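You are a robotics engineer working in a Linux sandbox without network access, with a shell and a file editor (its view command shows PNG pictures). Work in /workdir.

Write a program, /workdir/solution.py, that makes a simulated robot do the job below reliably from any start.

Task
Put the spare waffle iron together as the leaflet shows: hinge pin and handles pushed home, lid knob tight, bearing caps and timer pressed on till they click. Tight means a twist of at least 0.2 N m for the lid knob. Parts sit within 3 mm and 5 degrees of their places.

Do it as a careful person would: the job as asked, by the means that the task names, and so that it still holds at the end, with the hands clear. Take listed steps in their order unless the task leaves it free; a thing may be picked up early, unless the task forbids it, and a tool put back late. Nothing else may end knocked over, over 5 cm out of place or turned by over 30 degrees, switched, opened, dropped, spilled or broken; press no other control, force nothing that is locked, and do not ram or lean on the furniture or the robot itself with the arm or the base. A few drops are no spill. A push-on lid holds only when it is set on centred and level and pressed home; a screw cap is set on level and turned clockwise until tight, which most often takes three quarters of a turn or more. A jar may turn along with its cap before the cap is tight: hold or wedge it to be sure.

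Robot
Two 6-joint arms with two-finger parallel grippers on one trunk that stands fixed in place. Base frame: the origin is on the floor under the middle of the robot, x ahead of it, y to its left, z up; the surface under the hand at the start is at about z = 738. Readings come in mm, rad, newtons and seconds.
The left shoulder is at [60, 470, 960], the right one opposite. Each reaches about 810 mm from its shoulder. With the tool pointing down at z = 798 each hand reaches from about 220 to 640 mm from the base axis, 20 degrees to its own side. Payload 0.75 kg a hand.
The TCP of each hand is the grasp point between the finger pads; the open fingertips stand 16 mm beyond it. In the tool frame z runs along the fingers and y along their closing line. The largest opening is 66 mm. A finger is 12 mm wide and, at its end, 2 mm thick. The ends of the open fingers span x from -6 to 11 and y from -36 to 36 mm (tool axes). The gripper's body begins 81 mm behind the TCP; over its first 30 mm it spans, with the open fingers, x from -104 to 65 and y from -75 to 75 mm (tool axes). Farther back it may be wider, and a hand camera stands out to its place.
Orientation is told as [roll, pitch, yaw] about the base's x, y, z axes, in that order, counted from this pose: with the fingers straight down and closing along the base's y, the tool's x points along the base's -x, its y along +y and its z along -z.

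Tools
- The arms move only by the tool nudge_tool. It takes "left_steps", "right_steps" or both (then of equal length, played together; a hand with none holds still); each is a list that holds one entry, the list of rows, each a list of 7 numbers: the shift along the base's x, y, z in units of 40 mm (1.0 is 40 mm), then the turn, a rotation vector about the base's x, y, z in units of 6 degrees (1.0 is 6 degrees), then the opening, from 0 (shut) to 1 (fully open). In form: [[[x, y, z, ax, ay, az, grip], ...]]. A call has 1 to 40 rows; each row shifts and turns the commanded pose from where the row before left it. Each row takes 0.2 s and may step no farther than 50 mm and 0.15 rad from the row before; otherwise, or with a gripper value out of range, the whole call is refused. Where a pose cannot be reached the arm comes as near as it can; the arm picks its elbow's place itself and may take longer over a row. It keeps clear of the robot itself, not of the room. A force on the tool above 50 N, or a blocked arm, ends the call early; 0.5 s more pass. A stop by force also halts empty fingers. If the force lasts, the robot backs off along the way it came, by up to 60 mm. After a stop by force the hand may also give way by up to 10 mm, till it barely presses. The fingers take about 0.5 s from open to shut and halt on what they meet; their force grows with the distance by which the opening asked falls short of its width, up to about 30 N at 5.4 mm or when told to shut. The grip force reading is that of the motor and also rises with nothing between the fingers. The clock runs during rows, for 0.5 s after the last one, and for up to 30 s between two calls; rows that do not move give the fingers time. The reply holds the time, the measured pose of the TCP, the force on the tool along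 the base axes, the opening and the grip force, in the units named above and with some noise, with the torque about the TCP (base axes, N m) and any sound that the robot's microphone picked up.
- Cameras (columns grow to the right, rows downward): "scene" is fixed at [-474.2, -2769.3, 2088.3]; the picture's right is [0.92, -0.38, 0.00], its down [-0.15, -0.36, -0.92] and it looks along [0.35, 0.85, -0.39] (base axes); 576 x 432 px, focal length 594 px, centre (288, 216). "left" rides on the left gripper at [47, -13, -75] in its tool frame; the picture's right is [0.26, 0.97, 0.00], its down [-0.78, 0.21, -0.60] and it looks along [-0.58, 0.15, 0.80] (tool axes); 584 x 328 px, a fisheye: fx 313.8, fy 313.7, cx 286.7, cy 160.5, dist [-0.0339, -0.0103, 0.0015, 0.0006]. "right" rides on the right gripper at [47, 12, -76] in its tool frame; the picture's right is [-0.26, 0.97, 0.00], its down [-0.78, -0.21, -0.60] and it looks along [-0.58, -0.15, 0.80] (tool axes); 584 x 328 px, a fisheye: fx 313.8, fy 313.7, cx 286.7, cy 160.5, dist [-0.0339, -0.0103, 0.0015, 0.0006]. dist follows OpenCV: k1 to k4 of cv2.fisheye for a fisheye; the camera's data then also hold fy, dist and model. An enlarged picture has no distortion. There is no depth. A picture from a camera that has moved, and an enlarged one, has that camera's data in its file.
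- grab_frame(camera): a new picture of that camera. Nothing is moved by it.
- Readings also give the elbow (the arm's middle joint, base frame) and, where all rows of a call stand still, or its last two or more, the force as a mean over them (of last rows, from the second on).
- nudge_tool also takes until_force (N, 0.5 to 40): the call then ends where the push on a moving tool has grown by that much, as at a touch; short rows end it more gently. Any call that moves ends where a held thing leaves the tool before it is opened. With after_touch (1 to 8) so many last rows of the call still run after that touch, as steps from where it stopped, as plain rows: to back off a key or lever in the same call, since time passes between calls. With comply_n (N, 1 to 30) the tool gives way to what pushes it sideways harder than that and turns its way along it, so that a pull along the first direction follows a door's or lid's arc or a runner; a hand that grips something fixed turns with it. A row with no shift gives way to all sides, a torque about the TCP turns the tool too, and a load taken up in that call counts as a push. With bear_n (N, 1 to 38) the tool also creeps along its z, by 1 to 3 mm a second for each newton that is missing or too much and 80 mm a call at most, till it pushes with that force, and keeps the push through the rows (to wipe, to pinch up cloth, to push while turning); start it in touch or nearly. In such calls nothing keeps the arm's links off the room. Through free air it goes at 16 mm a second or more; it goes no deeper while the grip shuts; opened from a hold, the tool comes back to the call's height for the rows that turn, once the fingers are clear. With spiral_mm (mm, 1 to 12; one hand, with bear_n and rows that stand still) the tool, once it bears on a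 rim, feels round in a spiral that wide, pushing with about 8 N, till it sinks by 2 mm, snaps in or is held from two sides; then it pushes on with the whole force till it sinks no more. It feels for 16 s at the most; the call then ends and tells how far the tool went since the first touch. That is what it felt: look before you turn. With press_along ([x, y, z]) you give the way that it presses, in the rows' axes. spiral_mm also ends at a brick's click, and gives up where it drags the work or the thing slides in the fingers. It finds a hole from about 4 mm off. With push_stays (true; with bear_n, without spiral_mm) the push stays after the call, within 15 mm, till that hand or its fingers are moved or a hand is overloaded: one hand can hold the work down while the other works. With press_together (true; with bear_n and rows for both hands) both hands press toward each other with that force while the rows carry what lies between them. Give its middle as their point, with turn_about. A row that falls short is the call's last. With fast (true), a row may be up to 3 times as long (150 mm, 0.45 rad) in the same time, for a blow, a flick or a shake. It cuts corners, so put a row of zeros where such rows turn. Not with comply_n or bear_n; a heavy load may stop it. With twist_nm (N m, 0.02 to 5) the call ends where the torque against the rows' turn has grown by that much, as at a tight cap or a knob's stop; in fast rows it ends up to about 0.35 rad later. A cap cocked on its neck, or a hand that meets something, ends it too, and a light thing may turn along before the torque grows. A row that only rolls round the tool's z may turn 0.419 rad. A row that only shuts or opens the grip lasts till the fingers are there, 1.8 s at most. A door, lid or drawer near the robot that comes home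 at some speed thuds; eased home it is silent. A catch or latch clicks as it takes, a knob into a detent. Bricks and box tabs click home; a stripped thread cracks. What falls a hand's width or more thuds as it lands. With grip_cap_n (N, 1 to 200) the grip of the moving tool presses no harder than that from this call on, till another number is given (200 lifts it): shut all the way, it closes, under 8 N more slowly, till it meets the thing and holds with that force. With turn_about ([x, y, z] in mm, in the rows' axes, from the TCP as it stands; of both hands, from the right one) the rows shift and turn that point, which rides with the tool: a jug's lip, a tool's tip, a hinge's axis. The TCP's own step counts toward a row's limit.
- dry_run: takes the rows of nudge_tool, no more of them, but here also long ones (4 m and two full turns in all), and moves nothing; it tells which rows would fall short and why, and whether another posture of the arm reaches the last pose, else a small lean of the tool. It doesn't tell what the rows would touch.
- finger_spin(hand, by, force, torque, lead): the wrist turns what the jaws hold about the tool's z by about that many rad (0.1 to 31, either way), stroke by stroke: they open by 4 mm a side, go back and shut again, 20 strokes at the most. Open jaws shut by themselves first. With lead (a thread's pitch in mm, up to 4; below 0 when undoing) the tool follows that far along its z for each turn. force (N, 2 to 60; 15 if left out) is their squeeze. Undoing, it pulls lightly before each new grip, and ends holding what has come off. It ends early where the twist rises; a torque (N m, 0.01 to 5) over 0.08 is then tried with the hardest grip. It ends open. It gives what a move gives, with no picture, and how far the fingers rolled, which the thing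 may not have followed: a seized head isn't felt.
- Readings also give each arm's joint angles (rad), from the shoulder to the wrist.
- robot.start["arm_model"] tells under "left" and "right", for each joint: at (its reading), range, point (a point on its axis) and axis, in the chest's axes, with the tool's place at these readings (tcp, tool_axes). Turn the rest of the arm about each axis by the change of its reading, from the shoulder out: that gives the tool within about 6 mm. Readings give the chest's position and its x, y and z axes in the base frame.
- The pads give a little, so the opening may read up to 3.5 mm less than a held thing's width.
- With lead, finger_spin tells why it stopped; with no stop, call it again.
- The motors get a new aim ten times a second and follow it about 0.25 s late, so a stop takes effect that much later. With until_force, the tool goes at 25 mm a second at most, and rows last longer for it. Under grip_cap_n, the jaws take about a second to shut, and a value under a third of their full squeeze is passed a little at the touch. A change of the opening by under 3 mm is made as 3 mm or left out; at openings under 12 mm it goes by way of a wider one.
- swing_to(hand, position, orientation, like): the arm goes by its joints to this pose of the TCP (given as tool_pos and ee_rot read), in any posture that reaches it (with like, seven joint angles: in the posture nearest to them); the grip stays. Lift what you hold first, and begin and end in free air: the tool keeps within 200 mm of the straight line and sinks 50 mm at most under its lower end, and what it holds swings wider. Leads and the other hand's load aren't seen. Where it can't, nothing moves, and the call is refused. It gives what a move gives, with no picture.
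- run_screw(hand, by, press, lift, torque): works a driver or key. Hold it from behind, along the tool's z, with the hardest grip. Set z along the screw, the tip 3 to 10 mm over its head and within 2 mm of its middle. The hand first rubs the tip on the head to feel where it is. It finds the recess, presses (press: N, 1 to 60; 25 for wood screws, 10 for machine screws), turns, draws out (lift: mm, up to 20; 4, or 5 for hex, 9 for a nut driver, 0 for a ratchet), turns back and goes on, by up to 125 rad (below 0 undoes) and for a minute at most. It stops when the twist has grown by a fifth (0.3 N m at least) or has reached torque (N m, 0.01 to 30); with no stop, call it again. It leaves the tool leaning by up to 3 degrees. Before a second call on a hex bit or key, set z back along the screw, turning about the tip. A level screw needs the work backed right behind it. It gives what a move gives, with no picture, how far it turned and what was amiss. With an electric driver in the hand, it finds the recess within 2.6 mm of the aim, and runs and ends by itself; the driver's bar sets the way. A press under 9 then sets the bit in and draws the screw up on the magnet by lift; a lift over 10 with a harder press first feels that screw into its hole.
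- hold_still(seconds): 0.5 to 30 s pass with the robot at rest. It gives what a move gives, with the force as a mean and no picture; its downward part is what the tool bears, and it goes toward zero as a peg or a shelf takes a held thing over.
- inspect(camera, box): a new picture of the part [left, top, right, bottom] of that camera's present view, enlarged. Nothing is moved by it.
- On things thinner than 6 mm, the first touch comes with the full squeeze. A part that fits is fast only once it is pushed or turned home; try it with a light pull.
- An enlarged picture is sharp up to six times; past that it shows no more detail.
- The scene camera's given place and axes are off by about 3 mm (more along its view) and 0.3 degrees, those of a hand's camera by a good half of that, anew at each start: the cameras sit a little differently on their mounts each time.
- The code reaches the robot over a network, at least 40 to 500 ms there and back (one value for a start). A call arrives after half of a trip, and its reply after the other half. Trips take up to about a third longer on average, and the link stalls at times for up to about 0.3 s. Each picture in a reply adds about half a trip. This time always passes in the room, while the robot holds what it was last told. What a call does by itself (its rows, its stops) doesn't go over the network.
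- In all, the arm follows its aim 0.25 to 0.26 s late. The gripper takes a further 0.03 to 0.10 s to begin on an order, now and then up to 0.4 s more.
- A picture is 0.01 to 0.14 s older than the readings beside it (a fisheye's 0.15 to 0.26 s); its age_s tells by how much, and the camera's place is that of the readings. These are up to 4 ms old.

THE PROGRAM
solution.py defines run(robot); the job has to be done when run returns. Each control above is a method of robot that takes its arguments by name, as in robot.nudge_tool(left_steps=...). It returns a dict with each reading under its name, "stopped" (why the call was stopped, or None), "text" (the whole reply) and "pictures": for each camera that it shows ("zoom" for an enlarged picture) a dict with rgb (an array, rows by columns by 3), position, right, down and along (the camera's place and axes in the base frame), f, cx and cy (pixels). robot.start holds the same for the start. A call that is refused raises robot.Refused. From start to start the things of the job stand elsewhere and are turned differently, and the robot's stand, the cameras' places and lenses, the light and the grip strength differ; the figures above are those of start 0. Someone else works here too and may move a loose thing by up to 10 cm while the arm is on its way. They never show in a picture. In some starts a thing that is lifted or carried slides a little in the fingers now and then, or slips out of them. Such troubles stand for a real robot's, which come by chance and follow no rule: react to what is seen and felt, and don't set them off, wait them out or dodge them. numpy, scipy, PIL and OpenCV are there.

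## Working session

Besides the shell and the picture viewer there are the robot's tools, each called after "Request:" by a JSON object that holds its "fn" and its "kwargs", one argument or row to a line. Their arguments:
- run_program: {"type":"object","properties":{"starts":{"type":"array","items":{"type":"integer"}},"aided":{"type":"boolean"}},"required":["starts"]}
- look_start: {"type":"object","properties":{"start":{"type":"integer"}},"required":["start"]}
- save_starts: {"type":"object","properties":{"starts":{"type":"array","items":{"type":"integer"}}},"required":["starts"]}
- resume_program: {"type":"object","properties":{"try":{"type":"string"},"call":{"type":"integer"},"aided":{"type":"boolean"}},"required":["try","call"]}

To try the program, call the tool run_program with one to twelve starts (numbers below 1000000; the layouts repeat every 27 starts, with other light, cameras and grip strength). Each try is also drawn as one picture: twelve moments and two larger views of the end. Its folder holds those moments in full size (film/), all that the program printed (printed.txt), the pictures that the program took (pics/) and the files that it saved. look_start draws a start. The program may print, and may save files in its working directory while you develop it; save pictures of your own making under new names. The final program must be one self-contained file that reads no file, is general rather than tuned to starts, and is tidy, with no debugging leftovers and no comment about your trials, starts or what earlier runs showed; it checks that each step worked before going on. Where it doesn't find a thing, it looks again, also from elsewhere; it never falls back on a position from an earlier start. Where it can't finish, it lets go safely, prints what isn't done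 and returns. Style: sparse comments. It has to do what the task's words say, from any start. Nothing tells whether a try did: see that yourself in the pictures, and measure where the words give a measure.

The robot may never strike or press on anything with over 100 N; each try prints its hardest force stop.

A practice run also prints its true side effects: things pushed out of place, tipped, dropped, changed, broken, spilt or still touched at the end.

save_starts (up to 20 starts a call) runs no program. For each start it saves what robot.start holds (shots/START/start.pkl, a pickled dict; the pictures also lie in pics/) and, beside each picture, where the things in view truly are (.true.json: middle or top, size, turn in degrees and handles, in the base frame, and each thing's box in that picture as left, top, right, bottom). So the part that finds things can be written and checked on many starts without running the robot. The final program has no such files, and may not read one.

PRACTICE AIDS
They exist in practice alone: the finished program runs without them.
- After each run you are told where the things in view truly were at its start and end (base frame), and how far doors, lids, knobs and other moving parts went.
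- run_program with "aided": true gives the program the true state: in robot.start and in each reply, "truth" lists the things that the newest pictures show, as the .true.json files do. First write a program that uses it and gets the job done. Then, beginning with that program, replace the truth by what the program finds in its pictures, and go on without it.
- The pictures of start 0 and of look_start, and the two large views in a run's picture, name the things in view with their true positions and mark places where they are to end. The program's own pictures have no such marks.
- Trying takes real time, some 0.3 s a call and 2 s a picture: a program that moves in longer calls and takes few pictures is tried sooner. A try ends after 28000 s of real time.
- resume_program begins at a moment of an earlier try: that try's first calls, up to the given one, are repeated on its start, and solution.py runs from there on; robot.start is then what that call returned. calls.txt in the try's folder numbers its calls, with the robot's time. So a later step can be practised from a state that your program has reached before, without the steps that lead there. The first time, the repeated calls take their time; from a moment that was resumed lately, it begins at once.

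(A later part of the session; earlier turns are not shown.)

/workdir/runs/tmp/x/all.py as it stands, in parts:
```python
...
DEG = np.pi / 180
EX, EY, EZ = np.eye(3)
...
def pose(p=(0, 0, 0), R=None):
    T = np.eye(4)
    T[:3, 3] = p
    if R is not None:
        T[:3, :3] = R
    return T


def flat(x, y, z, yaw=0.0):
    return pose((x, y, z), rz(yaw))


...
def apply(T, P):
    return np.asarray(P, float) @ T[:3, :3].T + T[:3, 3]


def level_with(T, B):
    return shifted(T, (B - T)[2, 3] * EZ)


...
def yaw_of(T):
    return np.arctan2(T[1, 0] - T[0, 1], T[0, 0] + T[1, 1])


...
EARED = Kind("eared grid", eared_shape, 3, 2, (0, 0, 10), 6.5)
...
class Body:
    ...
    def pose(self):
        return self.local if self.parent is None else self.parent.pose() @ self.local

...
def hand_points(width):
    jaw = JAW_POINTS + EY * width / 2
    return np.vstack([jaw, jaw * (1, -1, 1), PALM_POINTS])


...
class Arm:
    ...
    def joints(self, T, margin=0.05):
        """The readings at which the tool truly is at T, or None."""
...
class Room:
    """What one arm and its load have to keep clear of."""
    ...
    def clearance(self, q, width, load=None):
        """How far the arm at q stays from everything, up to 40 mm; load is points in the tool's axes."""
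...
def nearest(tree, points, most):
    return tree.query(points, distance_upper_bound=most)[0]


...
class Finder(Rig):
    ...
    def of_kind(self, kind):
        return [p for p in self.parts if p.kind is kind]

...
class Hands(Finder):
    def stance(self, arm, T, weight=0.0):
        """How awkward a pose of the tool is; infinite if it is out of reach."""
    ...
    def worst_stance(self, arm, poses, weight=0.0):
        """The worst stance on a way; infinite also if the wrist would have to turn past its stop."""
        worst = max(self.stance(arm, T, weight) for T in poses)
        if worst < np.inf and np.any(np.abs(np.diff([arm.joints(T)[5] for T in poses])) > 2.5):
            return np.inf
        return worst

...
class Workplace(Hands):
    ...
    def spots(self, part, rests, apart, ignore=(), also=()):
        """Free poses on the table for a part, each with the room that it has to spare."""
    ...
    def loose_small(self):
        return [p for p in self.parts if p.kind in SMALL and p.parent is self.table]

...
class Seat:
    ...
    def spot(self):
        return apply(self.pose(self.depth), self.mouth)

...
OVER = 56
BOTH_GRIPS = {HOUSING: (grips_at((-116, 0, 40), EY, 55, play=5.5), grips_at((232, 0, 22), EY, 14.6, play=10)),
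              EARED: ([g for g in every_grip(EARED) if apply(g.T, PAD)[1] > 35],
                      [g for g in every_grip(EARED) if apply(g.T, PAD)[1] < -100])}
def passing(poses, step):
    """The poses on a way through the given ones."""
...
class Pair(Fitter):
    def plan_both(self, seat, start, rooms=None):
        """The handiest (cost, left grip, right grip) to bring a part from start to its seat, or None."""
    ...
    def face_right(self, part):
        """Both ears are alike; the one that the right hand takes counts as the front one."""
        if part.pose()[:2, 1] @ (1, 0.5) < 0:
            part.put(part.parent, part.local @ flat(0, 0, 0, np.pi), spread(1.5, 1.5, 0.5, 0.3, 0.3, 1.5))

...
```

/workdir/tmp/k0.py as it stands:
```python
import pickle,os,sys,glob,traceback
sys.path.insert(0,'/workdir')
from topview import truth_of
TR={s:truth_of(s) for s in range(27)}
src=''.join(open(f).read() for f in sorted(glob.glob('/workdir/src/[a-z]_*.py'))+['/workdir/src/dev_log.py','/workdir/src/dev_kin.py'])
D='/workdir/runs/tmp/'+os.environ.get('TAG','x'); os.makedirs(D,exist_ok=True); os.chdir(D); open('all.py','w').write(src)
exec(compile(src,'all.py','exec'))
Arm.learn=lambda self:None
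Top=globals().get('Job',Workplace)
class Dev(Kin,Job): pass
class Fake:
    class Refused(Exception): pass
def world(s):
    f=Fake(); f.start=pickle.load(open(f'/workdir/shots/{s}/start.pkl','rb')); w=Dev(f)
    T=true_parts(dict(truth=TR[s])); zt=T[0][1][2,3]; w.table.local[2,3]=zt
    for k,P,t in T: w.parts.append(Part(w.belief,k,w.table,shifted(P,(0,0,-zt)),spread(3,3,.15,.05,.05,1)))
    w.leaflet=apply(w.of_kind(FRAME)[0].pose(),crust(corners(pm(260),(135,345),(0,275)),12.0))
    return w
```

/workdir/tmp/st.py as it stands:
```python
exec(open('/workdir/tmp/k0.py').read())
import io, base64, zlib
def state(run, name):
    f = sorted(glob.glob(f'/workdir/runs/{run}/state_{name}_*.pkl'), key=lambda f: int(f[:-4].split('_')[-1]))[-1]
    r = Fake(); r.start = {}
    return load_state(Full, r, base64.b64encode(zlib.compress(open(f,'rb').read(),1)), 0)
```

```bash
cd /workdir; cat > tmp/c4.py <<'EOF'
exec(open('/workdir/tmp/st.py').read())
import sys,time
for run in sys.argv[1:]:
    w=state(run,'s7'); w.tries=0
    seat=w.seats[7]; part=seat.part=w.of_kind(EARED)[0]
    corner=apply(w.frame.local, (-270, -20, 0))
    print(run,'corner',corner.round(), [(p.kind.name[:5],p.pose()[:2,3].round()) for p in w.parts if not p.fitted])
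    w.face_right(part)
    rooms = [Room(w, arm, False, [seat.part] + w.loose_small()) for arm in w.arms]
    room = Room(w, w.left, False, [part] + w.loose_small())
    for turn in (10,25,40,55,70):
        sp=sorted(w.spots(part, [flat(0, 0, 0, turn * DEG)], 14, w.loose_small()),key=lambda spot: np.linalg.norm(spot[1][:3, 3] - corner))
        print(' turn',turn,len(sp))
        for _,T in sp[:60:6]:
            start=w.table.pose()@T
            t=time.time()
            plan=w.plan_both(seat,start,rooms)
            t=time.time()-t
            way = [start] + passing([start, level_with(start, seat.pose(OVER))], 36)
            way += passing([way[-1], seat.pose(OVER)], 80) + [seat.pose(seat.short)]
            out=[]
            for arm,grips in zip(w.arms,BOTH_GRIPS[EARED]):
                ok=[g for g in grips if w.stance(arm,seat.pose(OVER)@g.T)<np.inf and w.stance(arm,seat.pose(7)@g.T)<np.inf]
                out.append([sum(w.stance(arm,B@g.T)<np.inf for g in ok) for B in way])
            print('   ',start[:2,3].round(),round(yaw_of(start)/DEG),plan and round(plan[0],1),*out,'%.2f'%t)
EOF
python tmp/c4.py 060_start70 060_start76
```

```text
060_start70 corner [370. 143.  -1.] [('lid k', array([ 450., -368.])), ('handl', array([ 670., -428.])), ('lid', array([ 358., -491.])), ('hinge', array([ 532., -504.])), ('timer', array([ 279., -701.])), ('eared', array([636., 137.])), ('bosse', array([755., 356.]))]
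 turn 10 1029
    [390. 146.] -84 None [np.int64(10), np.int64(8), np.int64(12), np.int64(12), np.int64(15), np.int64(16), np.int64(18), np.int64(18), np.int64(18), np.int64(18), np.int64(18)] [0, 0, 0, 0, 0, 0, np.int64(6), np.int64(14), np.int64(14), np.int64(14), np.int64(14)] 0.03
    [401. 165.] -84 None [np.int64(11), np.int64(9), np.int64(12), np.int64(12), np.int64(14), np.int64(17), np.int64(17), np.int64(18), np.int64(18), np.int64(18), np.int64(18)] [0, 0, 0, 0, 0, 0, np.int64(4), np.int64(12), np.int64(14), np.int64(14), np.int64(14)] 0.03
    [393. 186.] -84 None [np.int64(13), np.int64(8), np.int64(11), np.int64(14), np.int64(14), np.int64(18), np.int64(17), np.int64(18), np.int64(18), np.int64(18), np.int64(18)] [0, 0, 0, 0, 0, 0, np.int64(2), np.int64(11), np.int64(14), np.int64(14), np.int64(14)] 0.03
    [393. 196.] -84 None [np.int64(13), np.int64(10), np.int64(10), np.int64(14), np.int64(14), np.int64(17), np.int64(16), np.int64(18), np.int64(18), np.int64(18), np.int64(18), np.int64(18)] [0, 0, 0, 0, 0, 0, 0, np.int64(6), np.int64(14), np.int64(14), np.int64(14), np.int64(14)] 0.03
    [431. 163.] -84 None [np.int64(8), np.int64(9), np.int64(13), np.int64(14), np.int64(16), np.int64(17), np.int64(16), np.int64(18), np.int64(18), np.int64(18), np.int64(18)] [0, 0, 0, 0, 0, 0, np.int64(3), np.int64(11), np.int64(14), np.int64(14), np.int64(14)] 0.03
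    [404. 205.] -84 None [np.int64(11), np.int64(9), np.int64(11), np.int64(13), np.int64(13), np.int64(16), np.int64(16), np.int64(18), np.int64(18), np.int64(18), np.int64(18), np.int64(18)] [0, 0, 0, 0, 0, 0, 0, np.int64(6), np.int64(14), np.int64(14), np.int64(14), np.int64(14)] 0.03
    [394. 215.] -84 None [np.int64(10), np.int64(9), np.int64(10), np.int64(13), np.int64(12), np.int64(16), np.int64(16), np.int64(18), np.int64(18), np.int64(18), np.int64(18), np.int64(18)] [0, 0, 0, 0, 0, 0, 0, np.int64(6), np.int64(14), np.int64(14), np.int64(14), np.int64(14)] 0.03
    [424. 204.] -84 None [np.int64(9), np.int64(9), np.int64(12), np.int64(12), np.int64(13), np.int64(16), np.int64(16), np.int64(17), np.int64(18), np.int64(18), np.int64(18), np.int64(18)] [0, 0, 0, 0, 0, 0, 0, np.int64(6), np.int64(13), np.int64(14), np.int64(14), np.int64(14)] 0.03
    [434. 203.] -84 None [np.int64(10), np.int64(9), np.int64(12), np.int64(12), np.int64(14), np.int64(15), np.int64(16), np.int64(17), np.int64(18), np.int64(18), np.int64(18), np.int64(18)] [0, 0, 0, 0, 0, 0, 0, np.int64(5), np.int64(12), np.int64(14), np.int64(14), np.int64(14)] 0.03
    [453. 182.] -84 None [np.int64(9), np.int64(11), np.int64(13), np.int64(13), np.int64(15), np.int64(16), np.int64(16), np.int64(18), np.int64(18), np.int64(18), np.int64(18)] [0, 0, 0, 0, 0, 0, np.int64(1), np.int64(10), np.int64(14), np.int64(14), np.int64(14)] 0.03
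 turn 25 1047
    [390. 146.] -69 None [np.int64(11), np.int64(9), np.int64(13), np.int64(15), np.int64(15), np.int64(18), np.int64(17), np.int64(17), np.int64(17), np.int64(18), np.int64(18)] [np.int64(1), np.int64(3), np.int64(4), np.int64(4), np.int64(4), np.int64(3), np.int64(8), np.int64(14), np.int64(14), np.int64(14), np.int64(14)] 0.04
    [401. 165.] -69 None [np.int64(12), np.int64(10), np.int64(13), np.int64(13), np.int64(16), np.int64(18), np.int64(18), np.int64(17), np.int64(17), np.int64(18), np.int64(18)] [np.int64(1), np.int64(1), np.int64(3), np.int64(2), np.int64(2), np.int64(2), np.int64(6), np.int64(12), np.int64(14), np.int64(14), np.int64(14)] 0.04
    [393. 186.] -69 None [np.int64(12), np.int64(10), np.int64(12), np.int64(13), np.int64(17), np.int64(18), np.int64(18), np.int64(18), np.int64(17), np.int64(18), np.int64(18)] [0, 0, np.int64(1), np.int64(1), 0, 0, np.int64(5), np.int64(12), np.int64(14), np.int64(14), np.int64(14)] 0.03
    [393. 196.] -69 None [np.int64(10), np.int64(10), np.int64(11), np.int64(13), np.int64(17), np.int64(18), np.int64(18), np.int64(18), np.int64(18), np.int64(18), np.int64(18), np.int64(18)] [0, 0, 0, 0, 0, 0, np.int64(4), np.int64(8), np.int64(14), np.int64(14), np.int64(14), np.int64(14)] 0.03
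    [431. 163.] -69 None [np.int64(10), np.int64(10), np.int64(13), np.int64(13), np.int64(17), np.int64(18), np.int64(18), np.int64(18), np.int64(18), np.int64(18), np.int64(18)] [0, np.int64(1), np.int64(2), np.int64(2), np.int64(2), np.int64(1), np.int64(6), np.int64(12), np.int64(14), np.int64(14), np.int64(14)] 0.03
    [404. 205.] -69 None [np.int64(10), np.int64(9), np.int64(11), np.int64(13), np.int64(15), np.int64(18), np.int64(18), np.int64(18), np.int64(18), np.int64(18), np.int64(18), np.int64(18)] [0, 0, 0, 0, 0, 0, np.int64(2), np.int64(8), np.int64(14), np.int64(14), np.int64(14), np.int64(14)] 0.03
    [394. 215.] -69 None [np.int64(10), np.int64(9), np.int64(10), np.int64(13), np.int64(15), np.int64(18), np.int64(18), np.int64(18), np.int64(18), np.int64(18), np.int64(18), np.int64(18)] [0, 0, 0, 0, 0, 0, np.int64(2), np.int64(7), np.int64(14), np.int64(14), np.int64(14), np.int64(14)] 0.03
    [424. 204.] -69 None [np.int64(10), np.int64(9), np.int64(13), np.int64(13), np.int64(15), np.int64(18), np.int64(18), np.int64(18), np.int64(18), np.int64(18), np.int64(18), np.int64(18)] [0, 0, 0, 0, 0, 0, np.int64(2), np.int64(7), np.int64(13), np.int64(14), np.int64(14), np.int64(14)] 0.03
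    [434. 203.] -69 None [np.int64(10), np.int64(10), np.int64(13), np.int64(15), np.int64(15), np.int64(18), np.int64(18), np.int64(18), np.int64(18), np.int64(18), np.int64(18), np.int64(18)] [0, 0, 0, 0, 0, 0, np.int64(2), np.int64(7), np.int64(12), np.int64(14), np.int64(14), np.int64(14)] 0.03
    [453. 182.] -69 None [np.int64(7), np.int64(10), np.int64(13), np.int64(15), np.int64(18), np.int64(18), np.int64(18), np.int64(18), np.int64(18), np.int64(18), np.int64(18)] [0, 0, 0, 0, 0, 0, np.int64(4), np.int64(10), np.int64(14), np.int64(14), np.int64(14)] 0.03
 turn 40 1204
    [390. 146.] -54 None [np.int64(14), np.int64(12), np.int64(14), np.int64(14), np.int64(16), np.int64(17), np.int64(17), np.int64(17), np.int64(16), np.int64(18), np.int64(18)] [np.int64(4), np.int64(5), np.int64(6), np.int64(6), np.int64(6), np.int64(5), np.int64(8), np.int64(14), np.int64(14), np.int64(14), np.int64(14)] 0.71
    [401. 165.] -54 None [np.int64(14), np.int64(12), np.int64(14), np.int64(14), np.int64(15), np.int64(18), np.int64(18), np.int64(17), np.int64(16), np.int64(18), np.int64(18)] [np.int64(2), np.int64(4), np.int64(5), np.int64(4), np.int64(4), np.int64(4), np.int64(8), np.int64(12), np.int64(14), np.int64(14), np.int64(14)] 0.69
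    [393. 186.] -54 None [np.int64(15), np.int64(11), np.int64(13), np.int64(14), np.int64(14), np.int64(18), np.int64(18), np.int64(16), np.int64(16), np.int64(18), np.int64(18)] [np.int64(2), np.int64(3), np.int64(4), np.int64(4), np.int64(4), np.int64(2), np.int64(6), np.int64(12), np.int64(14), np.int64(14), np.int64(14)] 0.71
    [393. 196.] -54 None [np.int64(15), np.int64(11), np.int64(12), np.int64(14), np.int64(14), np.int64(18), np.int64(18), np.int64(17), np.int64(16), np.int64(16), np.int64(18), np.int64(18)] [np.int64(1), np.int64(2), np.int64(4), np.int64(3), np.int64(2), np.int64(2), np.int64(6), np.int64(9), np.int64(14), np.int64(14), np.int64(14), np.int64(14)] 0.75
    [431. 163.] -54 None [np.int64(11), np.int64(12), np.int64(14), np.int64(14), np.int64(16), np.int64(18), np.int64(18), np.int64(16), np.int64(16), np.int64(18), np.int64(18)] [np.int64(4), np.int64(4), np.int64(4), np.int64(4), np.int64(4), np.int64(3), np.int64(7), np.int64(12), np.int64(14), np.int64(14), np.int64(14)] 0.07
    [404. 205.] -54 None [np.int64(13), np.int64(11), np.int64(11), np.int64(13), np.int64(14), np.int64(17), np.int64(17), np.int64(16), np.int64(16), np.int64(16), np.int64(18), np.int64(18)] [np.int64(1), np.int64(1), np.int64(2), np.int64(2), np.int64(2), np.int64(2), np.int64(4), np.int64(8), np.int64(14), np.int64(14), np.int64(14), np.int64(14)] 0.74
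    [394. 215.] -54 None [np.int64(13), np.int64(11), np.int64(11), np.int64(13), np.int64(13), np.int64(17), np.int64(17), np.int64(16), np.int64(16), np.int64(16), np.int64(18), np.int64(18)] [0, np.int64(1), np.int64(2), np.int64(2), np.int64(2), 0, np.int64(4), np.int64(8), np.int64(14), np.int64(14), np.int64(14), np.int64(14)] 0.04
    [424. 204.] -54 4.7 [np.int64(12), np.int64(11), np.int64(12), np.int64(12), np.int64(14), np.int64(17), np.int64(17), np.int64(16), np.int64(16), np.int64(16), np.int64(18), np.int64(18)] [np.int64(1), np.int64(2), np.int64(2), np.int64(2), np.int64(2), np.int64(1), np.int64(4), np.int64(8), np.int64(13), np.int64(14), np.int64(14), np.int64(14)] 0.72
    [434. 203.] -54 None [np.int64(12), np.int64(10), np.int64(12), np.int64(12), np.int64(15), np.int64(16), np.int64(16), np.int64(16), np.int64(16), np.int64(16), np.int64(18), np.int64(18)] [np.int64(1), np.int64(2), np.int64(2), np.int64(2), np.int64(2), 0, np.int64(4), np.int64(8), np.int64(12), np.int64(14), np.int64(14), np.int64(14)] 0.04
    [453. 182.] -54 None [np.int64(11), np.int64(11), np.int64(13), np.int64(14), np.int64(16), np.int64(17), np.int64(16), np.int64(16), np.int64(16), np.int64(18), np.int64(18)] [np.int64(2), np.int64(2), np.int64(2), np.int64(2), np.int64(2), np.int64(2), np.int64(6), np.int64(10), np.int64(14), np.int64(14), np.int64(14)] 0.06
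 turn 55 1297
    [391. 156.] -39 None [np.int64(18), np.int64(18), np.int64(18), np.int64(18), np.int64(18), np.int64(18), np.int64(18), np.int64(17), np.int64(16), np.int64(18), np.int64(18)] [np.int64(6), np.int64(6), np.int64(6), np.int64(6), np.int64(6), np.int64(6), np.int64(8), np.int64(12), np.int64(14), np.int64(14), np.int64(14)] 0.10
    [402. 175.] -39 None [np.int64(18), np.int64(17), np.int64(16), np.int64(16), np.int64(18), np.int64(18), np.int64(18), np.int64(17), np.int64(16), np.int64(18), np.int64(18)] [np.int64(5), np.int64(6), np.int64(6), np.int64(5), np.int64(4), np.int64(4), np.int64(8), np.int64(12), np.int64(14), np.int64(14), np.int64(14)] 0.08
    [421. 164.] -39 None [np.int64(18), np.int64(16), np.int64(16), np.int64(16), np.int64(18), np.int64(18), np.int64(18), np.int64(17), np.int64(16), np.int64(18), np.int64(18)] [np.int64(5), np.int64(5), np.int64(5), np.int64(4), np.int64(4), np.int64(4), np.int64(8), np.int64(12), np.int64(14), np.int64(14), np.int64(14)] 0.08
    [431. 163.] -39 None [np.int64(18), np.int64(16), np.int64(16), np.int64(16), np.int64(18), np.int64(18), np.int64(18), np.int64(17), np.int64(16), np.int64(18), np.int64(18)] [np.int64(4), np.int64(4), np.int64(4), np.int64(4), np.int64(4), np.int64(3), np.int64(8), np.int64(12), np.int64(14), np.int64(14), np.int64(14)] 0.07
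    [441. 153.] -39 None [np.int64(18), np.int64(16), np.int64(16), np.int64(16), np.int64(18), np.int64(18), np.int64(18), np.int64(17), np.int64(16), np.int64(18), np.int64(18)] [np.int64(4), np.int64(4), np.int64(4), np.int64(3), np.int64(3), np.int64(3), np.int64(8), np.int64(12), np.int64(14), np.int64(14), np.int64(14)] 0.07
    [442. 172.] -39 None [np.int64(17), np.int64(16), np.int64(16), np.int64(16), np.int64(18), np.int64(18), np.int64(18), np.int64(17), np.int64(16), np.int64(18), np.int64(18)] [np.int64(4), np.int64(4), np.int64(4), np.int64(3), np.int64(3), np.int64(3), np.int64(7), np.int64(11), np.int64(14), np.int64(14), np.int64(14)] 0.07
    [451. 162.] -39 None [np.int64(16), np.int64(16), np.int64(16), np.int64(16), np.int64(18), np.int64(18), np.int64(18), np.int64(17), np.int64(16), np.int64(18), np.int64(18)] [np.int64(3), np.int64(3), np.int64(3), np.int64(3), np.int64(3), np.int64(3), np.int64(7), np.int64(12), np.int64(14), np.int64(14), np.int64(14)] 0.07
    [405. 225.] -39 None [np.int64(16), np.int64(15), np.int64(16), np.int64(16), np.int64(16), np.int64(18), np.int64(18), np.int64(17), np.int64(18), np.int64(16), np.int64(18), np.int64(18)] [np.int64(2), np.int64(2), np.int64(2), np.int64(2), np.int64(2), np.int64(2), np.int64(4), np.int64(8), np.int64(12), np.int64(14), np.int64(14), np.int64(14)] 0.80
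    [434. 213.] -39 None [np.int64(16), np.int64(15), np.int64(16), np.int64(16), np.int64(16), np.int64(18), np.int64(18), np.int64(17), np.int64(18), np.int64(16), np.int64(18), np.int64(18)] [np.int64(2), np.int64(2), np.int64(2), np.int64(2), np.int64(2), np.int64(2), np.int64(4), np.int64(8), np.int64(12), np.int64(14), np.int64(14), np.int64(14)] 0.06
    [463. 181.] -39 None [np.int64(15), np.int64(16), np.int64(16), np.int64(16), np.int64(18), np.int64(18), np.int64(18), np.int64(17), np.int64(16), np.int64(18), np.int64(18)] [np.int64(2), np.int64(3), np.int64(3), np.int64(2), np.int64(2), np.int64(1), np.int64(6), np.int64(10), np.int64(14), np.int64(14), np.int64(14)] 0.05
 turn 70 1302
    [391. 166.] -24 None [np.int64(18), np.int64(18), np.int64(18), np.int64(18), np.int64(18), np.int64(18), np.int64(18), np.int64(18), np.int64(18), np.int64(17), np.int64(18), np.int64(18)] [np.int64(6), np.int64(6), np.int64(5), np.int64(5), np.int64(5), np.int64(4), np.int64(6), np.int64(11), np.int64(14), np.int64(14), np.int64(14), np.int64(14)] 0.08
    [412. 174.] -24 None [np.int64(18), np.int64(18), np.int64(18), np.int64(18), np.int64(18), np.int64(18), np.int64(18), np.int64(18), np.int64(17), np.int64(17), np.int64(18), np.int64(18)] [np.int64(5), np.int64(5), np.int64(5), np.int64(5), np.int64(4), np.int64(4), np.int64(4), np.int64(10), np.int64(14), np.int64(14), np.int64(14), np.int64(14)] 0.07
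    [403. 195.] -24 None [np.int64(18), np.int64(18), np.int64(18), np.int64(18), np.int64(18), np.int64(18), np.int64(18), np.int64(18), np.int64(17), np.int64(17), np.int64(18), np.int64(18)] [np.int64(4), np.int64(4), np.int64(4), np.int64(4), np.int64(4), np.int64(3), np.int64(5), np.int64(10), np.int64(14), np.int64(14), np.int64(14), np.int64(14)] 0.07
    [404. 205.] -24 None [np.int64(18), np.int64(18), np.int64(18), np.int64(18), np.int64(18), np.int64(18), np.int64(18), np.int64(18), np.int64(17), np.int64(16), np.int64(18), np.int64(18)] [np.int64(4), np.int64(3), np.int64(3), np.int64(3), np.int64(3), np.int64(2), np.int64(5), np.int64(10), np.int64(13), np.int64(14), np.int64(14), np.int64(14)] 0.06
    [404. 215.] -24 None [np.int64(18), np.int64(18), np.int64(18), np.int64(18), np.int64(18), np.int64(18), np.int64(18), np.int64(18), np.int64(17), np.int64(16), np.int64(18), np.int64(18)] [np.int64(2), np.int64(3), np.int64(3), np.int64(2), np.int64(2), np.int64(1), np.int64(5), np.int64(9), np.int64(13), np.int64(14), np.int64(14), np.int64(14)] 0.05
    [452. 172.] -24 None [np.int64(18), np.int64(18), np.int64(18), np.int64(18), np.int64(18), np.int64(18), np.int64(18), np.int64(18), np.int64(17), np.int64(16), np.int64(18), np.int64(18)] [np.int64(4), np.int64(4), np.int64(4), np.int64(4), np.int64(4), np.int64(3), np.int64(3), np.int64(10), np.int64(13), np.int64(14), np.int64(14), np.int64(14)] 0.05
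< truncated lines 53-65 >
...64(11), np.int64(15), np.int64(14), np.int64(18), np.int64(16), np.int64(19), np.int64(19), np.int64(19), np.int64(19), np.int64(19)] [0, 0, 0, 0, 0, 0, 0, np.int64(8), np.int64(14), np.int64(14), np.int64(14), np.int64(14)] 0.03
    [423. 177.] -81 None [np.int64(10), np.int64(9), np.int64(13), np.int64(14), np.int64(16), np.int64(17), np.int64(17), np.int64(19), np.int64(19), np.int64(19), np.int64(19)] [0, 0, 0, 0, 0, 0, np.int64(4), np.int64(12), np.int64(14), np.int64(14), np.int64(14)] 0.03
    [433. 167.] -81 None [np.int64(9), np.int64(9), np.int64(13), np.int64(13), np.int64(16), np.int64(17), np.int64(17), np.int64(19), np.int64(19), np.int64(19), np.int64(19)] [0, 0, 0, 0, 0, 0, np.int64(4), np.int64(12), np.int64(14), np.int64(14), np.int64(14)] 0.03
    [443. 147.] -81 None [np.int64(9), np.int64(12), np.int64(12), np.int64(13), np.int64(16), np.int64(16), np.int64(17), np.int64(19), np.int64(19), np.int64(19), np.int64(19)] [0, 0, 0, 0, 0, 0, np.int64(6), np.int64(13), np.int64(14), np.int64(14), np.int64(14)] 0.03
 turn 25 996
    [373. 138.] -66 None [np.int64(14), np.int64(11), np.int64(13), np.int64(13), np.int64(16), np.int64(17), np.int64(17), np.int64(17), np.int64(18), np.int64(19), np.int64(19)] [np.int64(1), np.int64(4), np.int64(6), np.int64(6), np.int64(6), np.int64(5), np.int64(10), np.int64(14), np.int64(14), np.int64(14), np.int64(14)] 0.04
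    [383. 158.] -66 None [np.int64(13), np.int64(11), np.int64(14), np.int64(16), np.int64(17), np.int64(18), np.int64(17), np.int64(17), np.int64(18), np.int64(19), np.int64(19)] [np.int64(1), np.int64(3), np.int64(5), np.int64(4), np.int64(4), np.int64(4), np.int64(8), np.int64(14), np.int64(14), np.int64(14), np.int64(14)] 0.66
    [383. 178.] -66 None [np.int64(14), np.int64(11), np.int64(15), np.int64(16), np.int64(16), np.int64(19), np.int64(19), np.int64(18), np.int64(18), np.int64(19), np.int64(19)] [0, np.int64(2), np.int64(4), np.int64(3), np.int64(2), np.int64(2), np.int64(6), np.int64(14), np.int64(14), np.int64(14), np.int64(14)] 0.04
    [393. 178.] -66 None [np.int64(14), np.int64(11), np.int64(16), np.int64(16), np.int64(17), np.int64(19), np.int64(19), np.int64(18), np.int64(18), np.int64(19), np.int64(19)] [0, np.int64(1), np.int64(3), np.int64(2), np.int64(2), np.int64(2), np.int64(6), np.int64(13), np.int64(14), np.int64(14), np.int64(14)] 0.04
    [413. 157.] -66 None [np.int64(11), np.int64(11), np.int64(16), np.int64(16), np.int64(19), np.int64(19), np.int64(19), np.int64(18), np.int64(18), np.int64(19), np.int64(19)] [np.int64(2), np.int64(3), np.int64(4), np.int64(4), np.int64(4), np.int64(2), np.int64(8), np.int64(14), np.int64(14), np.int64(14), np.int64(14)] 0.62
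    [404. 188.] -66 None [np.int64(14), np.int64(11), np.int64(14), np.int64(15), np.int64(18), np.int64(19), np.int64(19), np.int64(19), np.int64(19), np.int64(19), np.int64(19), np.int64(19)] [0, np.int64(1), np.int64(2), np.int64(2), np.int64(1), 0, np.int64(4), np.int64(10), np.int64(14), np.int64(14), np.int64(14), np.int64(14)] 0.04
    [384. 208.] -66 None [np.int64(13), np.int64(12), np.int64(13), np.int64(14), np.int64(18), np.int64(19), np.int64(19), np.int64(19), np.int64(19), np.int64(19), np.int64(19), np.int64(19)] [0, 0, 0, 0, 0, 0, np.int64(4), np.int64(9), np.int64(14), np.int64(14), np.int64(14), np.int64(14)] 0.03
    [423. 177.] -66 None [np.int64(11), np.int64(13), np.int64(14), np.int64(15), np.int64(19), np.int64(19), np.int64(19), np.int64(19), np.int64(19), np.int64(19), np.int64(19)] [np.int64(1), np.int64(1), np.int64(2), np.int64(2), np.int64(2), np.int64(1), np.int64(6), np.int64(12), np.int64(14), np.int64(14), np.int64(14)] 0.03
    [433. 167.] -66 None [np.int64(11), np.int64(14), np.int64(14), np.int64(16), np.int64(19), np.int64(19), np.int64(19), np.int64(19), np.int64(19), np.int64(19), np.int64(19)] [np.int64(1), np.int64(2), np.int64(2), np.int64(2), np.int64(2), np.int64(2), np.int64(6), np.int64(12), np.int64(14), np.int64(14), np.int64(14)] 0.59
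    [443. 147.] -66 None [np.int64(11), np.int64(16), np.int64(16), np.int64(16), np.int64(19), np.int64(19), np.int64(19), np.int64(19), np.int64(19), np.int64(19), np.int64(19)] [np.int64(3), np.int64(4), np.int64(4), np.int64(4), np.int64(4), np.int64(2), np.int64(7), np.int64(13), np.int64(14), np.int64(14), np.int64(14)] 0.05
 turn 40 1153
    [373. 138.] -51 None [np.int64(16), np.int64(16), np.int64(17), np.int64(17), np.int64(18), np.int64(19), np.int64(18), np.int64(19), np.int64(17), np.int64(19), np.int64(19)] [np.int64(4), np.int64(7), np.int64(8), np.int64(8), np.int64(7), np.int64(6), np.int64(10), np.int64(14), np.int64(14), np.int64(14), np.int64(14)] 0.07
    [383. 158.] -51 None [np.int64(15), np.int64(15), np.int64(15), np.int64(15), np.int64(17), np.int64(18), np.int64(18), np.int64(19), np.int64(17), np.int64(19), np.int64(19)] [np.int64(4), np.int64(5), np.int64(6), np.int64(6), np.int64(6), np.int64(5), np.int64(9), np.int64(14), np.int64(14), np.int64(14), np.int64(14)] 0.71
    [383. 178.] -51 None [np.int64(15), np.int64(15), np.int64(15), np.int64(15), np.int64(17), np.int64(18), np.int64(19), np.int64(18), np.int64(17), np.int64(19), np.int64(19)] [np.int64(3), np.int64(4), np.int64(5), np.int64(5), np.int64(4), np.int64(4), np.int64(8), np.int64(14), np.int64(14), np.int64(14), np.int64(14)] 0.72
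    [393. 178.] -51 None [np.int64(15), np.int64(14), np.int64(15), np.int64(15), np.int64(17), np.int64(18), np.int64(19), np.int64(18), np.int64(17), np.int64(19), np.int64(19)] [np.int64(2), np.int64(4), np.int64(5), np.int64(4), np.int64(4), np.int64(4), np.int64(8), np.int64(13), np.int64(14), np.int64(14), np.int64(14)] 0.06
    [413. 157.] -51 None [np.int64(15), np.int64(13), np.int64(15), np.int64(15), np.int64(18), np.int64(18), np.int64(19), np.int64(18), np.int64(17), np.int64(19), np.int64(19)] [np.int64(6), np.int64(6), np.int64(6), np.int64(6), np.int64(5), np.int64(4), np.int64(8), np.int64(14), np.int64(14), np.int64(14), np.int64(14)] 0.08
    [404. 188.] -51 None [np.int64(15), np.int64(13), np.int64(15), np.int64(15), np.int64(16), np.int64(19), np.int64(19), np.int64(19), np.int64(17), np.int64(17), np.int64(19), np.int64(19)] [np.int64(3), np.int64(4), np.int64(4), np.int64(4), np.int64(4), np.int64(3), np.int64(6), np.int64(10), np.int64(14), np.int64(14), np.int64(14), np.int64(14)] 0.06
    [384. 208.] -51 None [np.int64(15), np.int64(14), np.int64(13), np.int64(15), np.int64(15), np.int64(19), np.int64(19), np.int64(19), np.int64(17), np.int64(17), np.int64(19), np.int64(19)] [np.int64(1), np.int64(3), np.int64(4), np.int64(3), np.int64(2), np.int64(2), np.int64(6), np.int64(10), np.int64(14), np.int64(14), np.int64(14), np.int64(14)] 0.75
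    [423. 177.] -51 None [np.int64(14), np.int64(13), np.int64(15), np.int64(15), np.int64(18), np.int64(19), np.int64(19), np.int64(18), np.int64(17), np.int64(19), np.int64(19)] [np.int64(4), np.int64(4), np.int64(4), np.int64(4), np.int64(4), np.int64(3), np.int64(7), np.int64(12), np.int64(14), np.int64(14), np.int64(14)] 0.07
    [433. 167.] -51 None [np.int64(14), np.int64(13), np.int64(15), np.int64(15), np.int64(18), np.int64(19), np.int64(19), np.int64(18), np.int64(17), np.int64(19), np.int64(19)] [np.int64(4), np.int64(4), np.int64(4), np.int64(4), np.int64(4), np.int64(4), np.int64(8), np.int64(12), np.int64(14), np.int64(14), np.int64(14)] 0.08
    [443. 147.] -51 None [np.int64(13), np.int64(15), np.int64(15), np.int64(15), np.int64(18), np.int64(18), np.int64(19), np.int64(18), np.int64(17), np.int64(19), np.int64(19)] [np.int64(6), np.int64(6), np.int64(6), np.int64(5), np.int64(4), np.int64(4), np.int64(8), np.int64(13), np.int64(14), np.int64(14), np.int64(14)] 0.08
 turn 55 1213
    [373. 158.] -36 None [np.int64(16), np.int64(17), np.int64(19), np.int64(19), np.int64(19), np.int64(19), np.int64(19), np.int64(19), np.int64(18), np.int64(19), np.int64(19)] [np.int64(7), np.int64(7), np.int64(7), np.int64(7), np.int64(6), np.int64(6), np.int64(10), np.int64(14), np.int64(14), np.int64(14), np.int64(14)] 0.11
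    [383. 178.] -36 None [np.int64(17), np.int64(18), np.int64(19), np.int64(19), np.int64(19), np.int64(19), np.int64(19), np.int64(18), np.int64(18), np.int64(19), np.int64(19)] [np.int64(6), np.int64(6), np.int64(6), np.int64(6), np.int64(6), np.int64(4), np.int64(8), np.int64(14), np.int64(14), np.int64(14), np.int64(14)] 0.08
    [403. 168.] -36 None [np.int64(19), np.int64(19), np.int64(19), np.int64(19), np.int64(19), np.int64(19), np.int64(19), np.int64(18), np.int64(17), np.int64(19), np.int64(19)] [np.int64(6), np.int64(6), np.int64(6), np.int64(6), np.int64(5), np.int64(4), np.int64(8), np.int64(14), np.int64(14), np.int64(14), np.int64(14)] 0.08
    [413. 167.] -36 None [np.int64(19), np.int64(19), np.int64(19), np.int64(19), np.int64(19), np.int64(19), np.int64(19), np.int64(18), np.int64(17), np.int64(19), np.int64(19)] [np.int64(5), np.int64(5), np.int64(5), np.int64(5), np.int64(4), np.int64(4), np.int64(8), np.int64(13), np.int64(14), np.int64(14), np.int64(14)] 0.08
    [384. 208.] -36 None [np.int64(18), np.int64(18), np.int64(17), np.int64(17), np.int64(19), np.int64(19), np.int64(19), np.int64(19), np.int64(18), np.int64(17), np.int64(19), np.int64(19)] [np.int64(4), np.int64(4), np.int64(4), np.int64(4), np.int64(4), np.int64(4), np.int64(6), np.int64(10), np.int64(14), np.int64(14), np.int64(14), np.int64(14)] 0.09
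    [374. 218.] -36 3.7 [np.int64(16), np.int64(17), np.int64(17), np.int64(17), np.int64(19), np.int64(19), np.int64(19), np.int64(19), np.int64(18), np.int64(17), np.int64(19), np.int64(19)] [np.int64(4), np.int64(4), np.int64(4), np.int64(4), np.int64(4), np.int64(3), np.int64(6), np.int64(10), np.int64(14), np.int64(14), np.int64(14), np.int64(14)] 0.83
    [424. 187.] -36 None [np.int64(19), np.int64(18), np.int64(17), np.int64(17), np.int64(19), np.int64(19), np.int64(19), np.int64(19), np.int64(18), np.int64(17), np.int64(19), np.int64(19)] [np.int64(4), np.int64(4), np.int64(4), np.int64(4), np.int64(4), np.int64(3), np.int64(6), np.int64(10), np.int64(14), np.int64(14), np.int64(14), np.int64(14)] 0.08
    [443. 157.] -36 None [np.int64(19), np.int64(17), np.int64(17), np.int64(19), np.int64(19), np.int64(19), np.int64(19), np.int64(18), np.int64(17), np.int64(19), np.int64(19)] [np.int64(4), np.int64(4), np.int64(4), np.int64(3), np.int64(2), np.int64(2), np.int64(8), np.int64(12), np.int64(14), np.int64(14), np.int64(14)] 0.06
    [443. 177.] -36 None [np.int64(19), np.int64(17), np.int64(17), np.int64(18), np.int64(19), np.int64(19), np.int64(19), np.int64(18), np.int64(17), np.int64(19), np.int64(19)] [np.int64(3), np.int64(3), np.int64(3), np.int64(3), np.int64(3), np.int64(2), np.int64(8), np.int64(12), np.int64(14), np.int64(14), np.int64(14)] 0.06
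    [404. 228.] -36 None [np.int64(17), np.int64(19), np.int64(17), np.int64(17), np.int64(18), np.int64(19), np.int64(19), np.int64(18), np.int64(19), np.int64(17), np.int64(19), np.int64(19)] [np.int64(2), np.int64(2), np.int64(3), np.int64(2), np.int64(2), np.int64(2), np.int64(5), np.int64(8), np.int64(14), np.int64(14), np.int64(14), np.int64(14)] 0.80
 turn 70 1207
    [373. 168.] -21 None [np.int64(14), np.int64(16), np.int64(19), np.int64(19), np.int64(19), np.int64(19), np.int64(19), np.int64(19), np.int64(19), np.int64(18), np.int64(19), np.int64(19)] [np.int64(6), np.int64(6), np.int64(6), np.int64(6), np.int64(6), np.int64(6), np.int64(6), np.int64(12), np.int64(14), np.int64(14), np.int64(14), np.int64(14)] 0.09
    [393. 178.] -21 None [np.int64(19), np.int64(19), np.int64(19), np.int64(19), np.int64(19), np.int64(19), np.int64(19), np.int64(19), np.int64(19), np.int64(18), np.int64(19), np.int64(19)] [np.int64(6), np.int64(6), np.int64(6), np.int64(6), np.int64(5), np.int64(4), np.int64(5), np.int64(11), np.int64(14), np.int64(14), np.int64(14), np.int64(14)] 0.07
    [384. 198.] -21 None [np.int64(17), np.int64(17), np.int64(19), np.int64(19), np.int64(19), np.int64(19), np.int64(19), np.int64(19), np.int64(19), np.int64(18), np.int64(19), np.int64(19)] [np.int64(4), np.int64(5), np.int64(5), np.int64(4), np.int64(4), np.int64(4), np.int64(5), np.int64(10), np.int64(14), np.int64(14), np.int64(14), np.int64(14)] 0.08
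    [384. 208.] -21 None [np.int64(17), np.int64(17), np.int64(19), np.int64(19), np.int64(19), np.int64(19), np.int64(19), np.int64(19), np.int64(19), np.int64(18), np.int64(19), np.int64(19)] [np.int64(4), np.int64(4), np.int64(4), np.int64(4), np.int64(4), np.int64(4), np.int64(5), np.int64(10), np.int64(14), np.int64(14), np.int64(14), np.int64(14)] 0.07
    [374. 218.] -21 None [np.int64(14), np.int64(16), np.int64(19), np.int64(19), np.int64(19), np.int64(19), np.int64(19), np.int64(19), np.int64(19), np.int64(18), np.int64(19), np.int64(19)] [np.int64(3), np.int64(3), np.int64(3), np.int64(3), np.int64(3), np.int64(1), np.int64(6), np.int64(10), np.int64(14), np.int64(14), np.int64(14), np.int64(14)] 0.05
    [394. 218.] -21 None [np.int64(19), np.int64(19), np.int64(19), np.int64(19), np.int64(19), np.int64(19), np.int64(19), np.int64(19), np.int64(19), np.int64(18), np.int64(19), np.int64(19)] [np.int64(4), np.int64(4), np.int64(4), np.int64(4), np.int64(3), np.int64(2), np.int64(5), np.int64(10), np.int64(14), np.int64(14), np.int64(14), np.int64(14)] 0.06
    [434. 187.] -21 None [np.int64(19), np.int64(19), np.int64(19), np.int64(19), np.int64(19), np.int64(19), np.int64(19), np.int64(19), np.int64(19), np.int64(18), np.int64(19), np.int64(19)] [np.int64(4), np.int64(4), np.int64(4), np.int64(4), np.int64(4), np.int64(3), np.int64(3), np.int64(10), np.int64(14), np.int64(14), np.int64(14), np.int64(14)] 0.06
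    [414. 217.] -21 None [np.int64(19), np.int64(19), np.int64(19), np.int64(19), np.int64(19), np.int64(19), np.int64(19), np.int64(19), np.int64(18), np.int64(18), np.int64(19), np.int64(19)] [np.int64(3), np.int64(3), np.int64(4), np.int64(3), np.int64(2), np.int64(2), np.int64(4), np.int64(10), np.int64(14), np.int64(14), np.int64(14), np.int64(14)] 0.06
    [453. 167.] -21 None [np.int64(19), np.int64(19), np.int64(19), np.int64(19), np.int64(19), np.int64(19), np.int64(19), np.int64(19), np.int64(18), np.int64(18), np.int64(19), np.int64(19)] [np.int64(4), np.int64(4), np.int64(4), np.int64(4), np.int64(4), np.int64(4), np.int64(3), np.int64(10), np.int64(14), np.int64(14), np.int64(14), np.int64(14)] 0.07
    [444. 197.] -21 None [np.int64(19), np.int64(19), np.int64(19), np.int64(19), np.int64(19), np.int64(19), np.int64(19), np.int64(19), np.int64(18), np.int64(18), np.int64(19), np.int64(19)] [np.int64(3), np.int64(4), np.int64(4), np.int64(3), np.int64(3), np.int64(2), np.int64(3), np.int64(10), np.int64(14), np.int64(14), np.int64(14), np.int64(14)] 0.05
```

```bash
cd /workdir; cat > tmp/c4.py <<'EOF'
exec(open('/workdir/tmp/st.py').read())
import sys,time
for run in sys.argv[1:]:
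    w=state(run,'s7'); w.tries=0
    seat=w.seats[7]; part=seat.part=w.of_kind(EARED)[0]
    w.face_right(part)
    rooms = [Room(w, arm, False, [seat.part] + w.loose_small()) for arm in w.arms]
    zt=w.table.pose()[2,3]
    oks=[[g for g in grips if w.stance(arm,seat.pose(OVER)@g.T)<np.inf and w.stance(arm,seat.pose(7)@g.T)<np.inf and room.clearance(arm.joints(seat.pose(seat.short+3)@g.T),g.opening)>.5] for arm,grips,room in zip(w.arms,BOTH_GRIPS[EARED],rooms)]
    print(run)
    for yaw in (-66,-51,-36,-21,-6):
        print(' yaw',yaw)
        for y in (140,170,200,230,260):
            line=''
            for x in (340,370,400,430,460):
                start=flat(x,y,zt,yaw*DEG)
                way = [start] + passing([start, level_with(start, seat.pose(OVER))], 36)
                way += passing([way[-1], seat.pose(OVER)], 80) + [seat.pose(seat.short)]
                s='';op=[]
                for arm,ok,room in zip(w.arms,oks,rooms):
                    a=[(g.cost+w.worst_stance(arm,[T@g.T for T in way],EARED.weight/2),g) for g in ok]; a=[r for r in a if r[0]<np.inf]
                    b=[r for r in a if arm.joints(start@r[1].T@pose(-55*EZ)) is not None]
                    cl=[room.clearance(arm.joints(start@r[1].T),r[1].opening) for r in b]
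                    c=[r for r,k in zip(b,cl) if k>.5]; op.append(c)
                    s+='%d/%d/%d(%d) '%(len(a),len(b),len(c),max(cl,default=-99))
                d=[(nearest(cKDTree(apply(l.T,hand_points(l.opening))),apply(r.T,hand_points(r.opening)),90).min(),ca+cb) for ca,l in op[0] for cb,r in op[1]]
                line+='|%-26s%3d %.1f'%(s,max(d,default=(0,))[0],min([c for e,c in d if e>48],default=0))
            print('  ',y,line)
EOF
python tmp/c4.py 060_start70; grep -n "class Room" -A62 src/*.py | cut -d- -f3- | cut -c1-130
```

```text
060_start70
 yaw -66
   140 |8/7/7(17) 0/0/0(-99)        0 0.0|9/7/7(17) 0/0/0(-99)        0 0.0|8/8/8(17) 2/1/1(6)         30 0.0|8/8/8(17) 2/2/2(3)         46 0.0|7/7/7(17) 2/2/0(-7)         0 0.0
   170 |6/5/5(17) 0/0/0(-99)        0 0.0|8/6/6(17) 0/0/0(-99)        0 0.0|8/8/8(17) 1/0/0(-99)        0 0.0|7/7/7(17) 0/0/0(-99)        0 0.0|7/7/7(17) 0/0/0(-99)        0 0.0
   200 |6/5/5(17) 0/0/0(-99)        0 0.0|8/7/7(17) 0/0/0(-99)        0 0.0|7/7/7(17) 0/0/0(-99)        0 0.0|6/6/6(17) 0/0/0(-99)        0 0.0|6/6/6(17) 0/0/0(-99)        0 0.0
   230 |3/3/3(17) 0/0/0(-99)        0 0.0|6/5/5(17) 0/0/0(-99)        0 0.0|5/5/5(17) 0/0/0(-99)        0 0.0|5/5/5(17) 0/0/0(-99)        0 0.0|4/4/4(17) 0/0/0(-99)        0 0.0
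   260 |2/2/2(17) 0/0/0(-99)        0 0.0|3/2/2(17) 0/0/0(-99)        0 0.0|5/5/5(17) 0/0/0(-99)        0 0.0|4/4/4(17) 0/0/0(-99)        0 0.0|6/6/6(17) 0/0/0(-99)        0 0.0
 yaw -51
   140 |8/7/7(17) 0/0/0(-99)        0 0.0|12/11/11(17) 2/2/2(3)      34 0.0|12/11/11(17) 5/5/2(1)      50 3.0|12/12/12(17) 4/4/0(-7)      0 0.0|12/12/12(17) 4/4/0(-8)      0 0.0
   170 |8/7/7(17) 0/0/0(-99)        0 0.0|11/10/10(17) 1/1/1(6)      28 0.0|12/11/11(17) 3/3/1(2)      48 4.2|11/11/11(17) 3/3/0(-6)      0 0.0|12/12/12(17) 2/2/0(-8)      0 0.0
   200 |7/6/6(17) 0/0/0(-99)        0 0.0|10/9/9(17) 0/0/0(-99)       0 0.0|11/10/10(17) 1/1/1(6)      48 4.3|11/11/11(17) 2/2/1(0)      62 4.1|10/10/10(17) 0/0/0(-99)     0 0.0
   230 |6/5/5(17) 0/0/0(-99)        0 0.0|10/9/9(17) 0/0/0(-99)       0 0.0|10/9/9(17) 0/0/0(-99)       0 0.0|10/10/10(17) 0/0/0(-99)     0 0.0|9/9/9(17) 0/0/0(-99)        0 0.0
   260 |5/4/4(17) 0/0/0(-99)        0 0.0|9/8/8(17) 0/0/0(-99)        0 0.0|8/7/7(17) 0/0/0(-99)        0 0.0|8/8/8(17) 0/0/0(-99)        0 0.0|8/8/8(17) 0/0/0(-99)        0 0.0
 yaw -36
   140 |9/8/8(17) 4/4/1(0)         24 0.0|11/11/11(17) 6/6/1(0)      83 2.8|15/13/13(17) 4/4/0(-7)      0 0.0|15/15/15(17) 2/2/0(-8)      0 0.0|14/14/14(17) 2/2/0(-7)      0 0.0
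   170 |9/8/8(17) 2/2/2(7)         40 0.0|11/11/11(17) 5/5/1(5)      83 2.7|15/13/13(17) 3/3/0(-7)      0 0.0|14/14/14(17) 2/2/0(-8)      0 0.0|14/14/14(17) 1/1/0(-8)      0 0.0
   200 |9/8/8(17) 1/1/1(6)         40 0.0|11/11/11(17) 4/4/4(6)      83 2.7|14/12/12(17) 3/3/0(-7)      0 0.0|14/14/14(17) 2/2/0(-7)      0 0.0|14/14/14(17) 1/1/0(-8)      0 0.0
   230 |8/7/7(17) 0/0/0(-99)        0 0.0|10/10/10(17) 2/2/2(6)      73 3.4|13/11/11(17) 2/2/1(5)      55 3.9|13/13/13(17) 1/1/0(-6)      0 0.0|13/13/13(17) 0/0/0(-99)     0 0.0
   260 |7/6/6(17) 0/0/0(-99)        0 0.0|9/9/9(17) 0/0/0(-99)        0 0.0|13/11/11(17) 0/0/0(-99)     0 0.0|12/12/12(17) 0/0/0(-99)     0 0.0|12/12/12(17) 0/0/0(-99)     0 0.0
 yaw -21
   140 |7/5/5(17) 4/4/0(-6)         0 0.0|11/11/11(17) 3/3/0(-7)      0 0.0|15/13/13(17) 3/3/0(-8)      0 0.0|15/15/15(17) 2/2/0(-8)      0 0.0|15/15/15(17) 2/2/0(-8)      0 0.0
   170 |7/5/5(17) 3/3/0(-7)         0 0.0|11/11/11(17) 3/3/0(-8)      0 0.0|15/13/13(17) 2/2/0(-8)      0 0.0|15/15/15(17) 2/2/0(-8)      0 0.0|15/15/15(17) 1/1/0(-8)      0 0.0
   200 |7/5/5(17) 2/2/0(-5)         0 0.0|11/11/11(17) 2/2/0(-7)      0 0.0|15/13/13(17) 1/1/0(-8)      0 0.0|15/15/15(17) 1/1/0(-8)      0 0.0|15/15/15(17) 1/1/0(-8)      0 0.0
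   230 |7/5/5(17) 1/1/1(6)         62 3.0|11/11/11(17) 1/1/0(-1)      0 0.0|15/13/13(17) 1/1/0(-7)      0 0.0|15/15/15(17) 0/0/0(-99)     0 0.0|15/15/15(17) 0/0/0(-99)     0 0.0
   260 |7/5/5(17) 1/1/1(6)         62 3.9|11/11/11(17) 0/0/0(-99)     0 0.0|15/13/13(17) 0/0/0(-99)     0 0.0|15/15/15(17) 0/0/0(-99)     0 0.0|15/15/15(17) 0/0/0(-99)     0 0.0
 yaw -6
   140 |3/2/2(8) 3/3/0(-8)          0 0.0|11/11/11(17) 3/3/0(-8)      0 0.0|15/14/14(17) 3/3/0(-8)      0 0.0|15/15/15(17) 2/2/0(-8)      0 0.0|15/15/15(17) 1/1/0(-8)      0 0.0
   170 |3/2/2(8) 3/3/0(-7)          0 0.0|11/11/11(17) 2/2/0(-8)      0 0.0|15/14/14(17) 2/2/0(-8)      0 0.0|15/15/15(17) 1/1/0(-8)      0 0.0|15/15/15(17) 1/1/0(-8)      0 0.0
   200 |3/2/2(8) 2/2/0(-8)          0 0.0|11/11/11(17) 2/2/0(-8)      0 0.0|15/14/14(17) 1/1/0(-8)      0 0.0|15/15/15(17) 1/1/0(-8)      0 0.0|15/15/15(17) 0/0/0(-99)     0 0.0
   230 |3/2/2(8) 1/1/1(1)          55 3.8|11/11/11(17) 1/1/0(-7)      0 0.0|15/14/14(17) 0/0/0(-99)     0 0.0|15/15/15(17) 0/0/0(-99)     0 0.0|15/15/15(17) 0/0/0(-99)     0 0.0
   260 |3/2/2(8) 0/0/0(-99)         0 0.0|11/11/11(17) 0/0/0(-99)     0 0.0|15/14/14(17) 0/0/0(-99)     0 0.0|15/15/15(17) 0/0/0(-99)     0 0.0|15/15/15(17) 0/0/0(-99)     0 0.0
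src/h_world.py:40:class Room:
    """What one arm and its load have to keep clear of."""

    def __init__(self, world, arm, partner=True, without=()):
        self.arm, self.floor, self.partner = arm, world.table.local[2, 3], partner
        other = world.other(arm)
        things = [apply(p.pose(), p.kind.skin) for p in world.parts if not p.rides_on(arm) and p not in without]
        self.things = cKDTree(np.vstack([world.leaflet] + things), balanced_tree=False)
        self.other_hand = cKDTree(apply(other.pose(), hand_points(other.width)))
        self.other_limbs = cKDTree(other.limbs())

    def from_partner(self, q, P=None):
        P, limbs = apply(self.arm.pose(q), hand_points(66))[::3] if P is None else P, self.arm.limbs(q)
        return min(nearest(self.other_hand, P, 65).min() - 25, nearest(self.other_limbs, P, 110).min() - 70,
                   nearest(self.other_hand, limbs, 110).min() - 70, nearest(self.other_limbs, limbs, 150).min() - 110)

    def clearance(self, q, width, load=None):
        """How far the arm at q stays from everything, up to 40 mm; load is points in the tool's axes."""
        P = hand_points(width)
        slack = np.clip(-0.12 * (P[:, 2] + 15), 0, 9)
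        if load is not None:
            P, slack = np.vstack([P, load]), np.r_[slack, np.minimum(0.08 * np.linalg.norm(load, axis=1), 12)]
        P = apply(self.arm.pose(q), P)
        apart = np.min([nearest(self.things, P, 50), P[:, 2] - self.floor, from_platform(P)], axis=0) - slack
        return min(self.from_partner(q, P[::3]) if self.partner else 40, apart.min(),
                   nearest(self.things, self.arm.limbs(q), 90).min() - 50, 40)


def nearest(tree, points, most):
    return tree.query(points, distance_upper_bound=most)[0]


class Rig:
    """The robot with what it knows of the table."""

    def __init__(self, robot):
        self.robot, self.belief = robot, Belief()
        self.left, self.right = self.arms = [Arm(hand, robot.start, self.belief) for hand in SIDE]
        self.table = Body(self.belief, None, flat(0, 0, 740), spread(0, 0, 7, 0, 0, 0))
        self.parts, self.lost, self.dropped, self.leaflet = [], [], [], np.zeros((1, 3))
        self.clicks = self.pops = self.tries = 0

    def other(self, arm):
        return self.right if arm is self.left else self.left

    def note(self, reply):
        for arm in self.arms:
            arm.note(reply)
        self.reply = reply
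        heard = str(reply.get("heard"))
        self.clicks += heard.count("snap") + heard.count("click")
        self.pops += heard.count("pop")
        return reply

    def send(self, plans, **how):
        """Plays rows for one or both arms; False if they were cut short."""
        count = max(len(rows) for rows in plans.values())
        for arm in plans:
            self.get_in_step(arm)
        for first in range(0, count, 40):
            steps = {arm.hand + "_steps": [(rows + arm.still(count - len(rows)))[first:first + 40]]
                     for arm, rows in plans.items()}
            reply = self.note(self.robot.nudge_tool(**steps, **how))
```

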